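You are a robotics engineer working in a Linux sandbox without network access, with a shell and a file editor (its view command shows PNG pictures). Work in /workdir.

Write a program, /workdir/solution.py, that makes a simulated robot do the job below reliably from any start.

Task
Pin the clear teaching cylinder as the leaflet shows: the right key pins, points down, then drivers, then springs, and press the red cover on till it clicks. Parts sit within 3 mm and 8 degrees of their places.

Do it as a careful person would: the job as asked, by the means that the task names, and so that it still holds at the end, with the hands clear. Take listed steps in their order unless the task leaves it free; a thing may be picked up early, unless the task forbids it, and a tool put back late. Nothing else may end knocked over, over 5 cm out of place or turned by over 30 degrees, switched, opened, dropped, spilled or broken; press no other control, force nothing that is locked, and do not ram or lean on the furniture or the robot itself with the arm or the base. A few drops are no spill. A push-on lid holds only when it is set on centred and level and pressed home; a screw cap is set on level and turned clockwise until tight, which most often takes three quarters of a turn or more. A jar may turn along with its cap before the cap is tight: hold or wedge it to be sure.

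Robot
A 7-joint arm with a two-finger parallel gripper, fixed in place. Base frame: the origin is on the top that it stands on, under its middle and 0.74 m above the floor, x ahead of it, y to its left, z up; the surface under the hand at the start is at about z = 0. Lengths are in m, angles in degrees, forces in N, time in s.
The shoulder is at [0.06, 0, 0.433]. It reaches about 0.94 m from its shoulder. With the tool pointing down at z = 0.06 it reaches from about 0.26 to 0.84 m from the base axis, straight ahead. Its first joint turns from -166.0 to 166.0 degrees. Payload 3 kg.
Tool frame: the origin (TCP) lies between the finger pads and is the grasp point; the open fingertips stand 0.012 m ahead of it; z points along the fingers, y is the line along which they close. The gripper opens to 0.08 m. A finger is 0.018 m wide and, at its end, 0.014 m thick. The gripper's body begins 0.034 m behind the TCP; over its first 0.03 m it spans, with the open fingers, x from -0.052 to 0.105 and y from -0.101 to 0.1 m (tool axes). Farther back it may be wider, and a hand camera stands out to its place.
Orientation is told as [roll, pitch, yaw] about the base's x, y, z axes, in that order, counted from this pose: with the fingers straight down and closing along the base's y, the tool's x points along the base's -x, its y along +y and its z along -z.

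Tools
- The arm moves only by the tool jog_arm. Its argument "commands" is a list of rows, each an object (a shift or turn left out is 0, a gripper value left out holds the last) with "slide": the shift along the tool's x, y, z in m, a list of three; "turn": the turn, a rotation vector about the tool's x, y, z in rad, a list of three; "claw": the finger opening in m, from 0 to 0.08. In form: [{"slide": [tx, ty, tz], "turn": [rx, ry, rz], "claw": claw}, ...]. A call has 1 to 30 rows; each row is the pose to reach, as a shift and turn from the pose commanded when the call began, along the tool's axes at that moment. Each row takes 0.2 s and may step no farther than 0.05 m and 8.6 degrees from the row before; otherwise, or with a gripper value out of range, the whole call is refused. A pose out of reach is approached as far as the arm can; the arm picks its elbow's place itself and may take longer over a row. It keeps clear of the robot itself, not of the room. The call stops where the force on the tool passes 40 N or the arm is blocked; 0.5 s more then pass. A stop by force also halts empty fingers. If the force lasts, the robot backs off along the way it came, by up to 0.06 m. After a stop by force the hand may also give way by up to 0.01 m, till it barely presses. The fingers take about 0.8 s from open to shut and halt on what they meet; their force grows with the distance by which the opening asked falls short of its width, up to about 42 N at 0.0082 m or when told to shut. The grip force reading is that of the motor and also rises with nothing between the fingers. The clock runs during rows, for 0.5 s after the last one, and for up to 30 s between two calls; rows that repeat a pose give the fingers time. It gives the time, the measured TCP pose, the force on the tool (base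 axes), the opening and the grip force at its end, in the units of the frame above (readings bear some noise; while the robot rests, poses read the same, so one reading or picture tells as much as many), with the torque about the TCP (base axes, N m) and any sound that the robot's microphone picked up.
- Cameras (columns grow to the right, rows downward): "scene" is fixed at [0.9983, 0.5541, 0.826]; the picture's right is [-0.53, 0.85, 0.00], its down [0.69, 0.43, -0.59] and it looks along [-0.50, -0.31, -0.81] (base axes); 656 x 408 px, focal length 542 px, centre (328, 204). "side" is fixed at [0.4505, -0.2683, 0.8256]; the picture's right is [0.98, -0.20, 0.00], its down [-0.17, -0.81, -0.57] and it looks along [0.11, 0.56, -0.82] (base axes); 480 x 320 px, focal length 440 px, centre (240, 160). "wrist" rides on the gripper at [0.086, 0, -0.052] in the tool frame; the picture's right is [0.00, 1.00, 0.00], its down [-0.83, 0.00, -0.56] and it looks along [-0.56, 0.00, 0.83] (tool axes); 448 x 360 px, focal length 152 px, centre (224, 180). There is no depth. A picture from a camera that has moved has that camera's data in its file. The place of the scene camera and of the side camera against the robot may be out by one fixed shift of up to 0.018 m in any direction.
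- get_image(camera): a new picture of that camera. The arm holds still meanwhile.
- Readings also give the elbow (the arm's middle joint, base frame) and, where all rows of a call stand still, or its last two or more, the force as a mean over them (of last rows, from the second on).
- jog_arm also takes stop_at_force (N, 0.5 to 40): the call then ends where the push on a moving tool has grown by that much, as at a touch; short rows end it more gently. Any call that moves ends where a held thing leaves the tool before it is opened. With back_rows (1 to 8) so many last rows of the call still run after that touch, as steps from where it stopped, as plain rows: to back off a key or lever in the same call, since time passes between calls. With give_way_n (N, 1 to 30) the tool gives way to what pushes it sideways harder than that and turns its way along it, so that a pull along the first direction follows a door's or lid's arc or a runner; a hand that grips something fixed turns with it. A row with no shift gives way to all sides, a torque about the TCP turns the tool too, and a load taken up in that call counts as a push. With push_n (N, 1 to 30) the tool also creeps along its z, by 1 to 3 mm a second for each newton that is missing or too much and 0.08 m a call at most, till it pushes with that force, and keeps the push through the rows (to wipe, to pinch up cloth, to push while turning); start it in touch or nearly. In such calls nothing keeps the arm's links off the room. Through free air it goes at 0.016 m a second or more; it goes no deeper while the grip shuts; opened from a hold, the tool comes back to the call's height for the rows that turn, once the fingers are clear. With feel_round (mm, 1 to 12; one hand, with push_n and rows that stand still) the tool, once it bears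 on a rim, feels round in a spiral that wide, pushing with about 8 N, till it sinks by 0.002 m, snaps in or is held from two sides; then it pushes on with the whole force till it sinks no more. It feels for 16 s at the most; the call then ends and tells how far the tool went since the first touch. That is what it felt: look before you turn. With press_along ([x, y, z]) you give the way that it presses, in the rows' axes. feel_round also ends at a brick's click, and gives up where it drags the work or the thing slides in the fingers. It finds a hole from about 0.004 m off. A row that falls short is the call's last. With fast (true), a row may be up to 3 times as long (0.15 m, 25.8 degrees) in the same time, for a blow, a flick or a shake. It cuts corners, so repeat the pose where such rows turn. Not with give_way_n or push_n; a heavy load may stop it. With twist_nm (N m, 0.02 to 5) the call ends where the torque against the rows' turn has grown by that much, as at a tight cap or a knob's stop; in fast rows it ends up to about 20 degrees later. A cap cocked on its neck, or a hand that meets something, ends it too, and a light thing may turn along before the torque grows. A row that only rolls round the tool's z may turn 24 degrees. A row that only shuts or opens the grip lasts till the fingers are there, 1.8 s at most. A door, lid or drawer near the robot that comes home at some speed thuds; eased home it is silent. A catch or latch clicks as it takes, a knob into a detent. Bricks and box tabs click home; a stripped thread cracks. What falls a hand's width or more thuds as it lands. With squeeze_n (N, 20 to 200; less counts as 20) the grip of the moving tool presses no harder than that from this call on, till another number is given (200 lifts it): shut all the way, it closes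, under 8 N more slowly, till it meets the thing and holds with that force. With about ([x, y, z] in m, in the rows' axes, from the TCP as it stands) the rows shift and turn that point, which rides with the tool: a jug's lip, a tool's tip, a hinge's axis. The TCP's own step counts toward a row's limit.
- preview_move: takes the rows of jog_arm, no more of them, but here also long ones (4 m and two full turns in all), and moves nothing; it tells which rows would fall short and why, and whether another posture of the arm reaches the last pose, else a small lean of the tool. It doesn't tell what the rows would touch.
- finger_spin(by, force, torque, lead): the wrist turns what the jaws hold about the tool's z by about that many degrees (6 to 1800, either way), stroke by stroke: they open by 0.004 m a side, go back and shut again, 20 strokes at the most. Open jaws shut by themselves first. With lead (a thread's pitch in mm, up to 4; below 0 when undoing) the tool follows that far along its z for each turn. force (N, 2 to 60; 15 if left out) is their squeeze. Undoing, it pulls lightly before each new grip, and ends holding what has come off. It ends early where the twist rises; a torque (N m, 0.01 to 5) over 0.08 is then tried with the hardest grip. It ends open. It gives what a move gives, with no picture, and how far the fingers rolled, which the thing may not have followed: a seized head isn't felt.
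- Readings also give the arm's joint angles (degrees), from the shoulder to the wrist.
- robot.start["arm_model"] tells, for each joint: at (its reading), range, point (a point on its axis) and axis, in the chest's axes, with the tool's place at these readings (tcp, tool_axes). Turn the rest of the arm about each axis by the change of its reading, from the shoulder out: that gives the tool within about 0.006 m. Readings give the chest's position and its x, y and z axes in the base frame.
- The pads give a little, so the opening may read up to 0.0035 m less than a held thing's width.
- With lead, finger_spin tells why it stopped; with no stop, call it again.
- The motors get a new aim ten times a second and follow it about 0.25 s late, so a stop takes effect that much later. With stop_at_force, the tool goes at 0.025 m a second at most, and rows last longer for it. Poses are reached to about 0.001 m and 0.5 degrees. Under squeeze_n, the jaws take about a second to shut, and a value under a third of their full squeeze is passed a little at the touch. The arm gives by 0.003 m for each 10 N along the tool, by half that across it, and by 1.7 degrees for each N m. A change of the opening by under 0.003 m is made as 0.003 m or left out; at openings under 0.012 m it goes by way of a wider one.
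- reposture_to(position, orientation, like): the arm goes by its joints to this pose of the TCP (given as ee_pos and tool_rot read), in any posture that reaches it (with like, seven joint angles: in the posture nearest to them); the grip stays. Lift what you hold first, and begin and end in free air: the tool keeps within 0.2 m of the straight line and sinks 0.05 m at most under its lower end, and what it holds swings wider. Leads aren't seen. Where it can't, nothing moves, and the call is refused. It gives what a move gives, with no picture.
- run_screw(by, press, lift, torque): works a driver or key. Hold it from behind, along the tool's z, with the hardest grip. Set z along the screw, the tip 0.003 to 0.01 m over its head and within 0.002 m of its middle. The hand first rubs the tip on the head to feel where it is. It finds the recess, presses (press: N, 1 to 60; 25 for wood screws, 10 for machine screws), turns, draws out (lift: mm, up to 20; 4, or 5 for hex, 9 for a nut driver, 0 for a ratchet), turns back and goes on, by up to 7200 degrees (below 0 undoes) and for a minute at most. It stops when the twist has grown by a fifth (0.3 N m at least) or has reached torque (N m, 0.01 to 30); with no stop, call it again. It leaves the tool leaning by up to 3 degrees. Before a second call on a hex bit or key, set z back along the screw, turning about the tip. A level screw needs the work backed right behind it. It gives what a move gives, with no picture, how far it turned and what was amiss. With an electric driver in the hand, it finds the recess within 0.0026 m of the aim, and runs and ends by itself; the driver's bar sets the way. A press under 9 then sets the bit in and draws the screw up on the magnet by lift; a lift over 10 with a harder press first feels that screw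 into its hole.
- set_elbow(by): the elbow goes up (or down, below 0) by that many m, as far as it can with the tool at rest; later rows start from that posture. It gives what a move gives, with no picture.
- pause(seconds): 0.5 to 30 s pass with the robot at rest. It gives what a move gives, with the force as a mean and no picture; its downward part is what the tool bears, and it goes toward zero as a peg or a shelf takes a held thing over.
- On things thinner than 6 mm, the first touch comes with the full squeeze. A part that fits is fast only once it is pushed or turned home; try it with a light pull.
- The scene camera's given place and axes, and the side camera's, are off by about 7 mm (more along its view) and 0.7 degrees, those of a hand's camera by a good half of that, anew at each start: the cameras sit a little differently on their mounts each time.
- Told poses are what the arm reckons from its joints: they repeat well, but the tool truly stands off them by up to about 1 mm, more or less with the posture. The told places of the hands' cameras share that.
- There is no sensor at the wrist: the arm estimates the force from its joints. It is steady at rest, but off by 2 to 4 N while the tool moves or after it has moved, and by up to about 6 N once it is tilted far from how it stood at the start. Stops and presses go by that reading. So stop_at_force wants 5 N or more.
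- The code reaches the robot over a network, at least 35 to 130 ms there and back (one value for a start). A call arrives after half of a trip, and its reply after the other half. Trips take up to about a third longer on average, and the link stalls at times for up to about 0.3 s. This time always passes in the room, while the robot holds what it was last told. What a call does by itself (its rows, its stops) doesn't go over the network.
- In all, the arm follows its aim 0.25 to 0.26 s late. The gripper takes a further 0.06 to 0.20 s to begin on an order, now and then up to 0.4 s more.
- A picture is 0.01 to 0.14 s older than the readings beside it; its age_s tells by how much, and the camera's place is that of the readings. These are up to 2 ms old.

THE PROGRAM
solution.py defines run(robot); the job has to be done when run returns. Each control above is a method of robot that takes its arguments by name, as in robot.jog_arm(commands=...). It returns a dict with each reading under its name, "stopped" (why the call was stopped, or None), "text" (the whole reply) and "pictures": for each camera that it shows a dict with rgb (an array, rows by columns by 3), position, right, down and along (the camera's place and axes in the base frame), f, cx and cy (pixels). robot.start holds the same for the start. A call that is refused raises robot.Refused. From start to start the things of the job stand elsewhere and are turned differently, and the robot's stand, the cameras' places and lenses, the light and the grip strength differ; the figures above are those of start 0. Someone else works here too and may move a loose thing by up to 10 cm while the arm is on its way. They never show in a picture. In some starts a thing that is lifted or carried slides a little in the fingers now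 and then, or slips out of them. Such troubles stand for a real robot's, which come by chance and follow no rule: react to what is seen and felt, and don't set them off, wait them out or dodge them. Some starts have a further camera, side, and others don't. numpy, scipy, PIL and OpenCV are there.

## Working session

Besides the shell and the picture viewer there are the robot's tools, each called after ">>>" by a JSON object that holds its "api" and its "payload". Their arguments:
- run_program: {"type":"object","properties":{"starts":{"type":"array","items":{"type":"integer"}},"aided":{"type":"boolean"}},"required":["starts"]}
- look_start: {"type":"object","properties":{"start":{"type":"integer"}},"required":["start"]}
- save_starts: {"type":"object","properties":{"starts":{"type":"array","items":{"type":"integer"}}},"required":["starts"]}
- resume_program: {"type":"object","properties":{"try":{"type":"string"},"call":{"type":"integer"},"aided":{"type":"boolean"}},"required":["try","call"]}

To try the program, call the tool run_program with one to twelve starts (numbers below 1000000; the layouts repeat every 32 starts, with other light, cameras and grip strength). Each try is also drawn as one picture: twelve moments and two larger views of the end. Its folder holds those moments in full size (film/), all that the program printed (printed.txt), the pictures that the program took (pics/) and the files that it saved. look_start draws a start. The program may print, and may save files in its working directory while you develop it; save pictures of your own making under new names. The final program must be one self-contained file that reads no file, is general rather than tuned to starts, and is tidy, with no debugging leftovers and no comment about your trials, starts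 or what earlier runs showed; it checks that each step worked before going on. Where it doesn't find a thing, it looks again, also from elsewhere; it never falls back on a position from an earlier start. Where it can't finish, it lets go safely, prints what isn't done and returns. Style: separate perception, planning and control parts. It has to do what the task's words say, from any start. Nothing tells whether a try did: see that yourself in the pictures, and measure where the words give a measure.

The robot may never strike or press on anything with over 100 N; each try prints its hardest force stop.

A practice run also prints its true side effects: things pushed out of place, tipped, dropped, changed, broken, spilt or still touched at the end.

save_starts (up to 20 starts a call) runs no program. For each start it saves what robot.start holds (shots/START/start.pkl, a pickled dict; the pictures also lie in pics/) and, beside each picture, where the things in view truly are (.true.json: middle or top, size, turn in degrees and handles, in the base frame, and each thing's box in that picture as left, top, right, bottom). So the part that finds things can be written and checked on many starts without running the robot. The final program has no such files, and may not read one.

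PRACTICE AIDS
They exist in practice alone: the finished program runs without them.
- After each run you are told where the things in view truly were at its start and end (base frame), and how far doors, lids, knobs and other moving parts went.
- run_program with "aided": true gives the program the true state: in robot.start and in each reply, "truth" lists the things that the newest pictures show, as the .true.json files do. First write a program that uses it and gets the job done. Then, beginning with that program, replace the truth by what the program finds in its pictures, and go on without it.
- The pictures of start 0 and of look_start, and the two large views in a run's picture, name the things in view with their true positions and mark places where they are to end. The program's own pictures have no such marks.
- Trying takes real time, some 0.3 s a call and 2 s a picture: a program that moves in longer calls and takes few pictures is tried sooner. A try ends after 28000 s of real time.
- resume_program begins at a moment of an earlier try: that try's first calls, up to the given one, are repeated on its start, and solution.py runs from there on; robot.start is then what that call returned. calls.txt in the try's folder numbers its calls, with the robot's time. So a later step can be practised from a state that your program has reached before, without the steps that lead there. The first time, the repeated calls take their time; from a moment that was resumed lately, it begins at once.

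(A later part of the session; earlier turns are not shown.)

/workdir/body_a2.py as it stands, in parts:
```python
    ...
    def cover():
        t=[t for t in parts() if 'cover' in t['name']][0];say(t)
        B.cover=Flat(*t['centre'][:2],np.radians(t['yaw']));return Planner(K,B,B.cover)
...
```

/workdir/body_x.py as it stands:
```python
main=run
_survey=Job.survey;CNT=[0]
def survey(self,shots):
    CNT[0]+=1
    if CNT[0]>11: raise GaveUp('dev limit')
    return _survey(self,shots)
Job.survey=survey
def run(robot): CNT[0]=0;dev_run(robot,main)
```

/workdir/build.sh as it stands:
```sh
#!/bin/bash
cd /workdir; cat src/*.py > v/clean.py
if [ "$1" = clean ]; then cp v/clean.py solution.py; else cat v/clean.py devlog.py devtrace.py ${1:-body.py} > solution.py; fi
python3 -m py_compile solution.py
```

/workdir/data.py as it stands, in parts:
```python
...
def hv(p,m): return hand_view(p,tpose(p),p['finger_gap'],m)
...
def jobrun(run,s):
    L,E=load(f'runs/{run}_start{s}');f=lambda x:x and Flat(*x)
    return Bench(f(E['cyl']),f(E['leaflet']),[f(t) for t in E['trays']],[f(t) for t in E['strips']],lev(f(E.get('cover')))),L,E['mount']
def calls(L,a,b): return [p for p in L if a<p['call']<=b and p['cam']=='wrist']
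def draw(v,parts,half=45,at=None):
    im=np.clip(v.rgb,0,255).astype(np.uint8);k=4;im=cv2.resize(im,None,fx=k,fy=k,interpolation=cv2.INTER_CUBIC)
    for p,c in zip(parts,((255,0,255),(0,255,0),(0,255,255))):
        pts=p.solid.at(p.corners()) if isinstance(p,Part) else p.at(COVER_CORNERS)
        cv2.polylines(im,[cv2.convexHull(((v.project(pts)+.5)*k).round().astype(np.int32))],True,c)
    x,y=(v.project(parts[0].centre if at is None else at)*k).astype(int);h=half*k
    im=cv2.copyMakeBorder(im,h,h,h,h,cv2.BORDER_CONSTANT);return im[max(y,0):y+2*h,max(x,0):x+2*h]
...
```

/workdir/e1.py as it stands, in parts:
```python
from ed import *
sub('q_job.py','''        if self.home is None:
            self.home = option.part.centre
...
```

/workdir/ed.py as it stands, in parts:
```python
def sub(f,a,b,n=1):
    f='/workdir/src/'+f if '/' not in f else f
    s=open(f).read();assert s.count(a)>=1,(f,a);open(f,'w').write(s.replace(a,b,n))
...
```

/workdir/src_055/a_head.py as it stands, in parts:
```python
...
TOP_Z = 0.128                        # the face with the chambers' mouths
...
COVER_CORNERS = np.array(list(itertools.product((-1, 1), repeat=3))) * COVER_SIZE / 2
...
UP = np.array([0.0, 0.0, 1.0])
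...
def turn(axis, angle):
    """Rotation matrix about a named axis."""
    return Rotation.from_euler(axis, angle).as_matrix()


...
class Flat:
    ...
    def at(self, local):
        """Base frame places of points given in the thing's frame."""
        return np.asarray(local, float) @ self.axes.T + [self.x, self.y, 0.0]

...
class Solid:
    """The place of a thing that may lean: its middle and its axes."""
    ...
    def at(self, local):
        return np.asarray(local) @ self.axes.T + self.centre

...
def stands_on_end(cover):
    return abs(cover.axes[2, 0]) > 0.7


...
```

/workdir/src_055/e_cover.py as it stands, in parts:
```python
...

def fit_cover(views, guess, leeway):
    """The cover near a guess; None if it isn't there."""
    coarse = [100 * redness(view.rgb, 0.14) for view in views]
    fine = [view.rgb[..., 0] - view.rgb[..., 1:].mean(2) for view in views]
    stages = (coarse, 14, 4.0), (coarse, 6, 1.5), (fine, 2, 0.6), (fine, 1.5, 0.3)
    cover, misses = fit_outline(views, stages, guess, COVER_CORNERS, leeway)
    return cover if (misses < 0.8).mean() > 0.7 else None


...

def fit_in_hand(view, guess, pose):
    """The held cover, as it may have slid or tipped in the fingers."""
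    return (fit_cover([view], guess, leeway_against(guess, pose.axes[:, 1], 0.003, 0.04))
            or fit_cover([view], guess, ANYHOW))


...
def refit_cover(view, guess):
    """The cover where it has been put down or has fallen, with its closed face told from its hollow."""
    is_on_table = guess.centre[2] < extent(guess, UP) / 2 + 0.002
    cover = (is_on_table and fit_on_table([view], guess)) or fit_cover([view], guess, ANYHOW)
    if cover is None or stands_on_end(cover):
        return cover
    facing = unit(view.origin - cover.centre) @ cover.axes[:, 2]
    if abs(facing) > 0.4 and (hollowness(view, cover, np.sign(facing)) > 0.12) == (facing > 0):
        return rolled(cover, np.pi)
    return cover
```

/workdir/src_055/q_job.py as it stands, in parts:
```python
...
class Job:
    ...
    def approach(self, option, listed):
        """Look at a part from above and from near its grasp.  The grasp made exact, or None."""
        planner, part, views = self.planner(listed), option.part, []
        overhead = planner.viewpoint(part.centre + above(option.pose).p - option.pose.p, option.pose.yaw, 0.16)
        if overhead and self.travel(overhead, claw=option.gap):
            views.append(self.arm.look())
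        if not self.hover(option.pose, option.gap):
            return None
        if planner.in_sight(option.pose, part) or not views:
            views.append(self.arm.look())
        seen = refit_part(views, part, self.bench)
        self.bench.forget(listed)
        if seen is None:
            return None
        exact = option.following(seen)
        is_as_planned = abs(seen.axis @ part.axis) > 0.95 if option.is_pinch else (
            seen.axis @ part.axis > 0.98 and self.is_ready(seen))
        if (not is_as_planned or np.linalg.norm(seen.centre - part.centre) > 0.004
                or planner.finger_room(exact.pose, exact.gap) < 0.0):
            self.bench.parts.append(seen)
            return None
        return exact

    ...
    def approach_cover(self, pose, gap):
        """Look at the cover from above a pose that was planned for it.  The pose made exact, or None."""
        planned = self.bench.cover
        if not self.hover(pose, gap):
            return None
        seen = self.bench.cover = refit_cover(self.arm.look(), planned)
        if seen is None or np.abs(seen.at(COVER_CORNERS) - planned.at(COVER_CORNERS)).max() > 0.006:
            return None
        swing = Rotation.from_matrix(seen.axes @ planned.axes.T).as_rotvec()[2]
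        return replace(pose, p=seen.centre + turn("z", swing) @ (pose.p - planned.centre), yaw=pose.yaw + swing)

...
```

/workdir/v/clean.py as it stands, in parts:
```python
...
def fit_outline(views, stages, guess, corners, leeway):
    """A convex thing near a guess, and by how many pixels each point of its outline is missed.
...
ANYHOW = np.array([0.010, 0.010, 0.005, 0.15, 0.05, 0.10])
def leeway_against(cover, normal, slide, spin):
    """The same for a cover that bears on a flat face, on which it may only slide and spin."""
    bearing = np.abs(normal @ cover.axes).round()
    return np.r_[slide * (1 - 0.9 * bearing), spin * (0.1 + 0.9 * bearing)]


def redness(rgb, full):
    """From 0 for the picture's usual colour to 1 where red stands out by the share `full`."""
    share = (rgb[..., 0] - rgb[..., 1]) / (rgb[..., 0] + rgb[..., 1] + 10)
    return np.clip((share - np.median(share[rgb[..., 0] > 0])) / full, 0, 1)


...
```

```bash
cd /workdir; cat dev.py; cat > t133.py <<'E'
from data import *
B,L,m=jobrun('057',218)
print(B.cover and B.cover.centre,B.strips)
ims=[]
for p in calls(L,44,46)+calls(L,74,76):
    v=hv(p,m);g=Solid(np.array([.5962,.4213,.008]),turn('z',np.radians(134.8)))
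    coarse = [100 * redness(v.rgb, 0.14)];fine=[v.rgb[..., 0] - v.rgb[..., 1:].mean(2)]
    stages = (coarse, 14, 4.0), (coarse, 6, 1.5), (fine, 2, 0.6), (fine, 1.5, 0.3)
    for lee in (leeway_against(g, UP, 0.010, 0.10),ANYHOW):
        c,ms=fit_outline([v],stages,g,COVER_CORNERS,lee);print(c.centre,(ms<.8).mean(),np.isinf(ms).mean(),len(ms))
    ims.append(draw(v,[g,c],half=110))
cv2.imwrite('v/a.png',np.hstack(ims)[...,::-1])
E
python3 t133.py; grep -n "def hide_fixtures" -A28 src/f_parts.py; sed -n 15,60p src/a_head.py; sed -n 195,300p src/a_head.py
```

```text
import glob,os,pickle,json,sys,types
src=''.join(open(f).read() for f in sorted(glob.glob('/workdir/src/*.py')))
exec(compile(src,'/workdir/v/all.py','exec'))
open('/workdir/v/all.py','w').write(src)
from mont import mont
np.set_printoptions(precision=4,suppress=True,linewidth=160)
STARTS=[s for s in sorted(map(int,os.listdir('/workdir/shots'))) if os.path.exists(f'/workdir/shots/{s}/start.pkl')]
def shot(s): return pickle.load(open(f'/workdir/shots/{s}/start.pkl','rb'))
def truth(s):
    T={}
    for f in glob.glob(f'/workdir/shots/{s}/pics/*.true.json'):
        for t in json.load(open(f))['things']: T[(t['name'],tuple(t['centre']))]=t
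    return list(T.values())
def load(run):
    d=glob.glob(f'/workdir/runs/{run:03d}_*')[0] if isinstance(run,int) else run
    L,extra=pickle.load(open(d+'/log.pkl','rb'))
    for p in L: p['rgb']=cv2.imdecode(np.frombuffer(p['rgb'],np.uint8),1)
    return L,extra
[0.5962 0.4213 0.008 ] [Flat(x=np.float64(0.6018610184554086), y=np.float64(0.3531082437208476), yaw=np.float64(2.3536576017503252)), Flat(x=np.float64(0.37868287412749435), y=np.float64(0.05133537451464594), yaw=np.float64(2.107490854327735))]
[0.5963 0.4218 0.0077] 0.5721925133689839 0.37967914438502676 187
[0.5978 0.4205 0.0094] 0.5775401069518716 0.2994652406417112 187
[0.5964 0.422  0.0078] 0.5614973262032086 0.37967914438502676 187
[0.5979 0.4211 0.0094] 0.5913978494623656 0.3387096774193548 186
8:def hide_fixtures(view, bench):
9-    """Mask the cylinder, the leaflet and the cover, through and past which no part is seen."""
10-    cylinder = bench.cylinder
11-    view.hide(cylinder.at(grid((-0.063, 0.063), (-0.014, 0.014), (0.05, TOP_Z + 0.001))))
12-    for centre, disc, offset in (
13-            (BARREL_CENTRE, CIRCLE[::3, ::-1] * (BARREL_RADIUS + 0.003), [BARREL_LENGTH / 2, 0, 0]),
14-            (BOW_CENTRE, CIRCLE[::3, [0, 2, 1]] * (BOW_RADIUS + 0.004), [0, 0.005, 0])):
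15-        view.hide(cylinder.at(centre + np.r_[disc + offset, disc - offset]))
16-    if bench.leaflet:
17-        view.hide(leaflet_corners(bench.leaflet, 0.01))
18-    if bench.cover:
19-        view.hide(bench.cover.at(COVER_CORNERS * [1.04, 1.15, 1.2]))
20-    return view
21-
22-
23-def is_foot_hidden(view, part, bench):
24-    """Whether a board stands between a camera and the foot of a part on the bare table."""
25-    ground = part.centre * [1, 1, 0]
26-    sight = view.origin - ground
27-    edge = ground + sight * BOARD_Z / sight[2] + RADIUS * unit(sight * [1, 1, 0])
28-    return any(place.covers(edge, size) and not place.covers(ground, size) for place, size in bench.boards)
29-
30-
31-def weighted_quantile(values, weights, share):
32-    order = np.argsort(values, 0)
33-    sums = np.cumsum(np.take_along_axis(weights, order, 0), 0)
34-    index = np.take_along_axis(order, (sums < share * sums[-1]).sum(0)[None], 0)
35-    return np.take_along_axis(values, index, 0)[0] * (sums[-1] > 0)
36-
from scipy.spatial.transform import Rotation

# =============================================================================
# Shapes of the things
# =============================================================================

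# The cylinder's frame: x runs from the key's bow along the row of chambers.
TOP_Z = 0.128                        # the face with the chambers' mouths
SHEAR_Z = 0.081                      # where the right key pins end
PITCH = 0.021
OUTLINE = np.array([0.1225, 0.025])  # the white line round that face
RING_RADIUS = 0.0093                 # the brass ring round each mouth
PLATE_SIZE, PLATE_X = np.array([0.194, 0.109]), -0.012
BOW_CENTRE, BOW_RADIUS = np.array([-0.099, 0.0, 0.049]), 0.033
BARREL_CENTRE, BARREL_LENGTH, BARREL_RADIUS = np.array([0.0, 0.0, 0.050]), 0.134, 0.039
BOARD_Z = 0.010                      # about the height of the plate, the tray and the strips

TABLE_EDGE_Y = -0.25

TRAY_SIZE = np.array([0.180, 0.102])
STRIP_SIZE = np.array([0.211, 0.044])
SOCKET_Z, RIM_Z = 0.004, 0.012       # floor and rim of the sockets in the tray and the strips
COVER_SIZE = np.array([0.131, 0.033, 0.016])
COVER_CORNERS = np.array(list(itertools.product((-1, 1), repeat=3))) * COVER_SIZE / 2
COVER_WALL = 0.003
COVER_SEAT_Z = 0.129                 # its middle, once it is down over the cylinder's top
LEAFLET_SIZE, LEAFLET_LEAN = np.array([0.420, 0.297]), np.radians(30)

RADIUS = 0.007                       # of all pins and springs
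POINT_LENGTH, POINT_RADIUS, BEVEL = 0.0042, 0.0028, 0.0013
LENGTH = {"orange": 0.019, "red": 0.022, "yellow": 0.025, "green": 0.028, "blue": 0.031,
          "purple": 0.034, "pink": 0.037, "driver": 0.022, "spring": 0.024}
KEY_PINS = ("green", "red", "purple", "yellow", "blue")  # the leaflet's order, from the bow

HUE = {"red": -3, "orange": 22, "driver": 40, "yellow": 50, "green": 146,  # degrees
       "blue": -141, "purple": -86, "pink": -25}

UP = np.array([0.0, 0.0, 1.0])


def unit(v):
    return v / np.linalg.norm(v, axis=-1, keepdims=True)


def turn(axis, angle):
    """Rotation matrix about a named axis."""
        tipped = self.axes @ turn("y", -upward)[:, 2]
        return replace(self, axis=turn("z", about_vertical) @ tipped)

    def reversed(self):
        return replace(self, axis=-self.axis)


def chamber(index, z=TOP_Z):
    """A point on a chamber's axis, in the cylinder's frame."""
    return np.array([(index - 2) * PITCH, 0.0, z])


def seated(kind, index, cylinder):
    """A part where it belongs, in a chamber."""
    head = SHEAR_Z + {"driver": LENGTH["driver"], "spring": LENGTH["driver"] + LENGTH["spring"]}.get(kind, 0.0)
    return Part(kind, cylinder.at(chamber(index, head - LENGTH[kind] / 2)))


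# The cover's frame: x runs along it, z out of its closed face.

def extent(cover, direction):
    """The cover's size along that of its axes which is nearest to a direction."""
    return COVER_SIZE[np.abs(direction @ cover.axes).argmax()]


def is_level(cover):
    return np.abs(cover.axes[2]).max() > 0.995


def is_face_up(cover):
    return cover.axes[2, 2] > 0.985


def stands_on_end(cover):
    return abs(cover.axes[2, 0]) > 0.7


def rolled(cover, angle):
    return cover.changed(np.array([0, 0, 0, angle, 0, 0]))


def squared(cover, normal):
    """The cover, turned the short way till one of its sides faces in a direction."""
    index = np.abs(normal @ cover.axes).argmax()
    side = cover.axes[:, index] * np.sign(normal @ cover.axes[:, index])
    righting = Rotation.from_rotvec(unit(np.cross(side, normal) + 1e-12) * np.arccos(min(side @ normal, 1.0)))
    return Solid(cover.centre, righting.as_matrix() @ cover.axes)


def settled(cover):
    """The cover as it would rest on the bare table, on the side that is lowest now."""
    return Solid(np.r_[cover.centre[:2], extent(cover, UP) / 2], squared(cover, UP).axes)


def is_down(cover, cylinder):
    """Whether the cover has slipped over the cylinder's top on all sides."""
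    rim = cylinder.local(cover.at(COVER_CORNERS[::2]))
    return np.abs(rim[:, :2].mean(0)).max() < 0.007 and TOP_Z - 0.012 < rim[:, 2].max() < TOP_Z - 0.002


@dataclass
class Bench:
    """What is known of the things on the table."""
    cylinder: Flat
    leaflet: Flat = None
    trays: list = field(default_factory=list)
    strips: list = field(default_factory=list)
    cover: Solid = None
    parts: list = field(default_factory=list)
    guesses: list = field(default_factory=list)       # what else looks a bit like a spring
    failed_poses: list = field(default_factory=list)  # where the hand did not get to

    def forget(self, part):
        (self.parts if part in self.parts else self.guesses).remove(part)

    @property
    def dark_boards(self):
        """(place, size) of the cylinder's plate and the tray."""
        plate = Flat(*self.cylinder.at([PLATE_X, 0, 0])[:2], self.cylinder.yaw)
        return [(plate, PLATE_SIZE)] + [(tray, TRAY_SIZE) for tray in self.trays]

    @property
    def boards(self):
        return self.dark_boards + [(strip, STRIP_SIZE) for strip in self.strips]

    def resting(self, part):
        """The part at the height that it has on the table, on a board or in a socket."""
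        floor = 0.0
        for index, (place, size) in enumerate(self.boards):
            if place.covers(part.centre, size):
                floor = SOCKET_Z if index and not part.lies else BOARD_Z
        return part.moved((floor + part.half_height - part.centre[2]) * UP)
```

View /workdir/v/a.png

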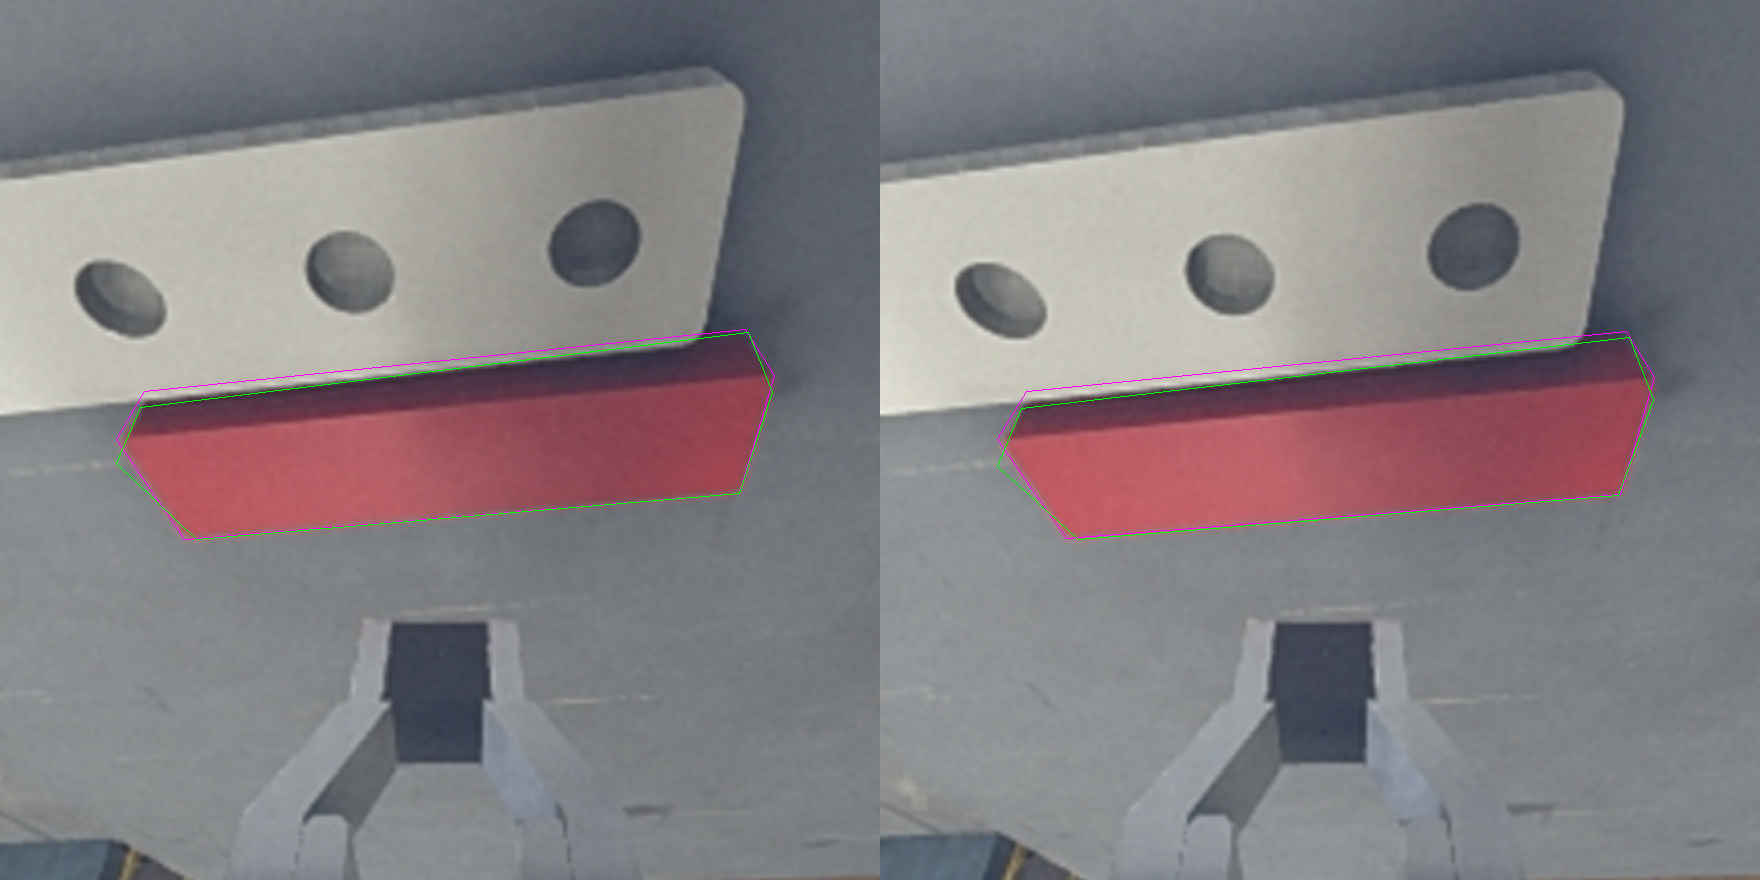

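```bash
cd /workdir; cat ed.py; grep -n "def is_like" -A6 src/*.py; python3 - <<'E'
from ed import *
sub('e_cover.py','''def fit_cover(views, guess, leeway):
    """The cover near a guess; None if it isn't there."""''','''def fit_cover(views, guess, leeway, share=0.7):
    """The cover near a guess; None unless that share of its outline is there."""''')
sub('e_cover.py','''    return cover if (misses < 0.8).mean() > 0.7 else None''','''    return cover if (misses < 0.8).mean() > share else None''')
sub('e_cover.py','''def fit_in_hand(''','''def fit_half_hidden(view, guess):
    """The cover behind a board or in its shade, if what shows of it bears a guess out."""
    cover = fit_cover([view], guess, leeway_against(guess, UP, 0.003, 0.03), share=0.45)
    return cover if cover and corner_shift(cover, guess) < 0.004 else None


def fit_in_hand(''')
sub('e_cover.py','''    if cover is None or stands_on_end(cover):
        return cover''','''    if cover is None and guess.centre[2] < TOP_Z / 2:
        cover = fit_half_hidden(view, guess)
    if cover is None or stands_on_end(cover):
        return cover''')
sub('a_head.py','''def is_level(cover):''','''def corner_shift(cover, other):
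    return np.abs(cover.at(COVER_CORNERS) - other.at(COVER_CORNERS)).max()


def is_level(cover):''')
sub('q_job.py','''        if seen is None or np.abs(seen.at(COVER_CORNERS) - planned.at(COVER_CORNERS)).max() > 0.006:
            return None''','''        if seen is None:
            self.bench.failed_poses.append(pose)
        if seen is None or corner_shift(seen, planned) > 0.006:
            return None''')
E
cat > t134.py <<'E'
from data import *
B,L,m=jobrun('057',218)
for a,g in ((46,(596.2,421.3,8.1,134.8)),(76,(595.7,421.6,8.1,134.8)),(111,(594.3,421.7,8.0,135.4)),(141,(595.9,421.3,9.0,134.9)),(232,(593.9,421.6,8.0,134.9))):
    p=calls(L,a-2,a)[-1]
    v=hv(p,m);g=Solid(np.array(g[:3])/1e3,turn('z',np.radians(g[3])))
    c=refit_cover(v,g);print(c and (c.centre,Rotation.from_matrix(c.axes).as_euler('xyz',degrees=True)))
E
python3 t134.py; ./build.sh body_u.py
```

```text
def sub(f,a,b,n=1):
    f='/workdir/src/'+f if '/' not in f else f
    s=open(f).read();assert s.count(a)>=1,(f,a);open(f,'w').write(s.replace(a,b,n))
def cut(f,a,b,new):
    f='/workdir/src/'+f if '/' not in f else f
    s=open(f).read();i=s.index(a);j=s.index(b,i) if b else len(s);open(f,'w').write(s[:i]+new+s[j:])
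src/m_plan.py:53:    def is_like(self, other):
src/m_plan.py-54-        return np.linalg.norm(self.p - other.p) < 0.02 and np.trace(self.axes.T @ other.axes) > 2.93
src/m_plan.py-55-
src/m_plan.py-56-    def placing(self, local, point):
src/m_plan.py-57-        """The pose with these axes that has a point of the tool at a given place."""
src/m_plan.py-58-        return replace(self, p=point - self.axes @ local)
src/m_plan.py-59-
(array([0.5961, 0.4216, 0.008 ]), array([  0.012 ,   0.0028, 134.8749]))
(array([0.5962, 0.4218, 0.008 ]), array([  0.0115,   0.0073, 134.8795]))
(array([0.5965, 0.4217, 0.008 ]), array([  0.0144,   0.0045, 134.9645]))
(array([0.5957, 0.4207, 0.0086]), array([  0.0065,  -0.0212, 135.0087]))
(array([0.596 , 0.4214, 0.0079]), array([  0.0136,   0.0067, 134.927 ]))
```

>>> {"api": "resume_program", "payload": {"try": "056_start218", "call": 393, "aided": true}}

```text
start 218: the program ran to its end; ended at 795 s after 85 calls; force stops 0; side effects: none; picture: runs/058_start218/film.png
truly, at the start (base frame, m): green key pin middle [0.579, 0.305, 0.014], turned 124.0 degrees; brass driver pin middle [0.422, -0.02, 0.015], turned 31.0 degrees; pin spring middle [0.661, 0.294, 0.016], turned 45.0 degrees; red key pin middle [0.485, 0.169, 0.015], turned 41.0 degrees; brass driver pin middle [0.4, 0.016, 0.015], turned 31.0 degrees; pin spring middle [0.632, 0.324, 0.016], turned 45.0 degrees; purple key pin middle [0.571, 0.081, 0.017], turned -179.0 degrees; brass driver pin middle [0.379, 0.052, 0.015], turned 31.0 degrees; pin spring middle [0.602, 0.354, 0.016], turned 45.0 degrees; yellow key pin middle [0.518, 0.197, 0.017], turned 41.0 degrees; brass driver pin middle [0.357, 0.088, 0.015], turned 31.0 degrees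; pin spring middle [0.547, 0.345, 0.012], turned -114.0 degrees; blue key pin middle [0.525, 0.05, 0.016], turned -3.0 degrees; brass driver pin middle [0.336, 0.124, 0.015], turned 31.0 degrees; pin spring middle [0.364, 0.344, 0.012], turned -6.0 degrees; red spring cover middle [0.631, 0.484, 0.008], turned 132.0 degrees
truly, at the end (base frame, m): green key pin middle [0.413, 0.25, 0.067], turned 101.0 degrees; brass driver pin middle [0.412, 0.249, 0.092], turned -35.0 degrees; pin spring middle [0.428, 0.265, 0.115], turned 124.0 degrees; red key pin middle [0.427, 0.264, 0.07], turned 58.0 degrees; brass driver pin middle [0.472, 0.309, 0.092], turned -40.0 degrees; pin spring middle [0.413, 0.25, 0.115], turned 131.0 degrees; purple key pin middle [0.442, 0.28, 0.064], turned -78.0 degrees; brass driver pin middle [0.457, 0.295, 0.092], turned 123.0 degrees; pin spring middle [0.442, 0.28, 0.115], turned 120.0 degrees; yellow key pin middle [0.457, 0.295, 0.069], turned 36.0 degrees; brass driver pin middle [0.442, 0.28, 0.092], turned 125.0 degrees; pin spring middle [0.457, 0.294, 0.115], turned 164.0 degrees; blue key pin middle [0.472, 0.309, 0.066], turned 108.0 degrees; brass driver pin middle [0.428, 0.264, 0.092], turned 124.0 degrees; pin spring middle [0.472, 0.309, 0.115], turned -23.0 degrees; red spring cover middle [0.442, 0.279, 0.128], turned -135.0 degrees
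done
```

```bash
cd /workdir; cut -c1-200 runs/058_start218/out.txt | tail -25; cp -r src src_058; ./build.sh body_x.py
```

```text
 tour #14-42 -> [10]
 survey #42-42 [14] -> None F(442.1 279.2 45.2) S(595.6 421.3 8.2|0.2 0.2 134.9) 1 2 orange(452.4 138.6 13.5 0.56) pink(567.6 174.2 22.5 0.34)
prepare #1-42 -> None
   approach_cover #42-46 P(601.0 425.5 29.6|38 -10 0) 0.0000 -> P(601.0 425.1 29.3|38 -10 0) S(595.7 420.9 7.9|0.2 0.2 134.8) true [0.596, 0.421, 0.008] yaw 135.0 tilt 0 z [0.0, 0.016]
   bear_down #47-48 -> True P(602.0 426.4 29.4|38 -10 0) [1.1, 0.4, 8.6] None
   bear_down #48-49 -> True P(621.3 445.1 28.1|38 -1 0) [-2.7, -3.5, 12.0] None
  drag_cover #42-51 P(601.0 425.5 29.6|38 -10 0) P(620.2 444.5 28.4|38 -1 0) -> None S(612.9 438.5 7.5|0.2 0.1 144.1) true [0.613, 0.438, 0.008] yaw 144.0 tilt 0 z [0.0, 0.016]
  let_go #51-52 -> None
 move_cover #42-52 -> None
   approach_cover #52-57 P(612.9 438.5 15.5|144 0 0) 0.0481 -> P(612.9 438.0 16.1|144 0 0) S(612.9 438.0 8.1|0.2 0.2 144.2) true [0.613, 0.438, 0.008] yaw 144.0 tilt 0 z [0.0, 0.016]
  take_cover #52-60 opt[None P(612.9 438.5 15.5|144 0 0) g48] -> S(0.0 -0.3 8.2|-179.9 -0.2 180.0)
   see_held_cover #63-63 -> S(0.1 0.0 8.5|-179.9 -0.1 -180.0)  on cyl S(-0.3 -55.2 170.0|-0.0 0.1 179.7) S(481.0 240.1 170.0|-0.0 0.1 -135.1) true [0.481, 0.24, 0.17] yaw -135.0 tilt 0 z [0.162, 0.179
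   check_cylinder #63-63  -> None F(442.5 279.4 45.2)
   see_held_cover #67-67 -> S(0.1 0.0 8.6|-179.9 1.3 -180.0)  on cyl S(-0.0 -0.0 130.0|-0.4 -1.2 -179.8) S(442.5 279.3 130.0|-0.4 -1.2 -134.6) true [0.443, 0.279, 0.13] yaw -135.0 tilt 1 z [0.121, 0.1
  seat_cover #60-69 S(0.0 -0.3 8.2|-179.9 -0.2 180.0) -> None
  let_go #69-70 -> None
 move_cover #52-70 -> None
 find_cover #70-74 -> None S(442.3 279.0 129.8|0.0 0.7 45.2) true [0.443, 0.279, 0.129] yaw -135.0 tilt 0 z [0.121, 0.137]
  lower #76-77 P(442.4 279.0 133.8|45 0 0) -> False P(443.2 279.5 149.7|45 0 0) [-0.1, -0.7, 1.1] 
  lower #78-79 P(442.4 279.0 133.8|45 0 0) -> False P(442.9 279.4 148.4|45 0 0) [0.2, -0.6, 2.6] 
 press_cover #74-80 -> None
 find_cover #80-83 -> None S(442.0 279.5 128.4|-0.4 0.5 45.1) true [0.442, 0.279, 0.128] yaw -135.0 tilt 0 z [0.12, 0.136]
put_cover_on #42-83 -> None
 let_go #83-84 -> None
stand_clear #83-85 -> None
```

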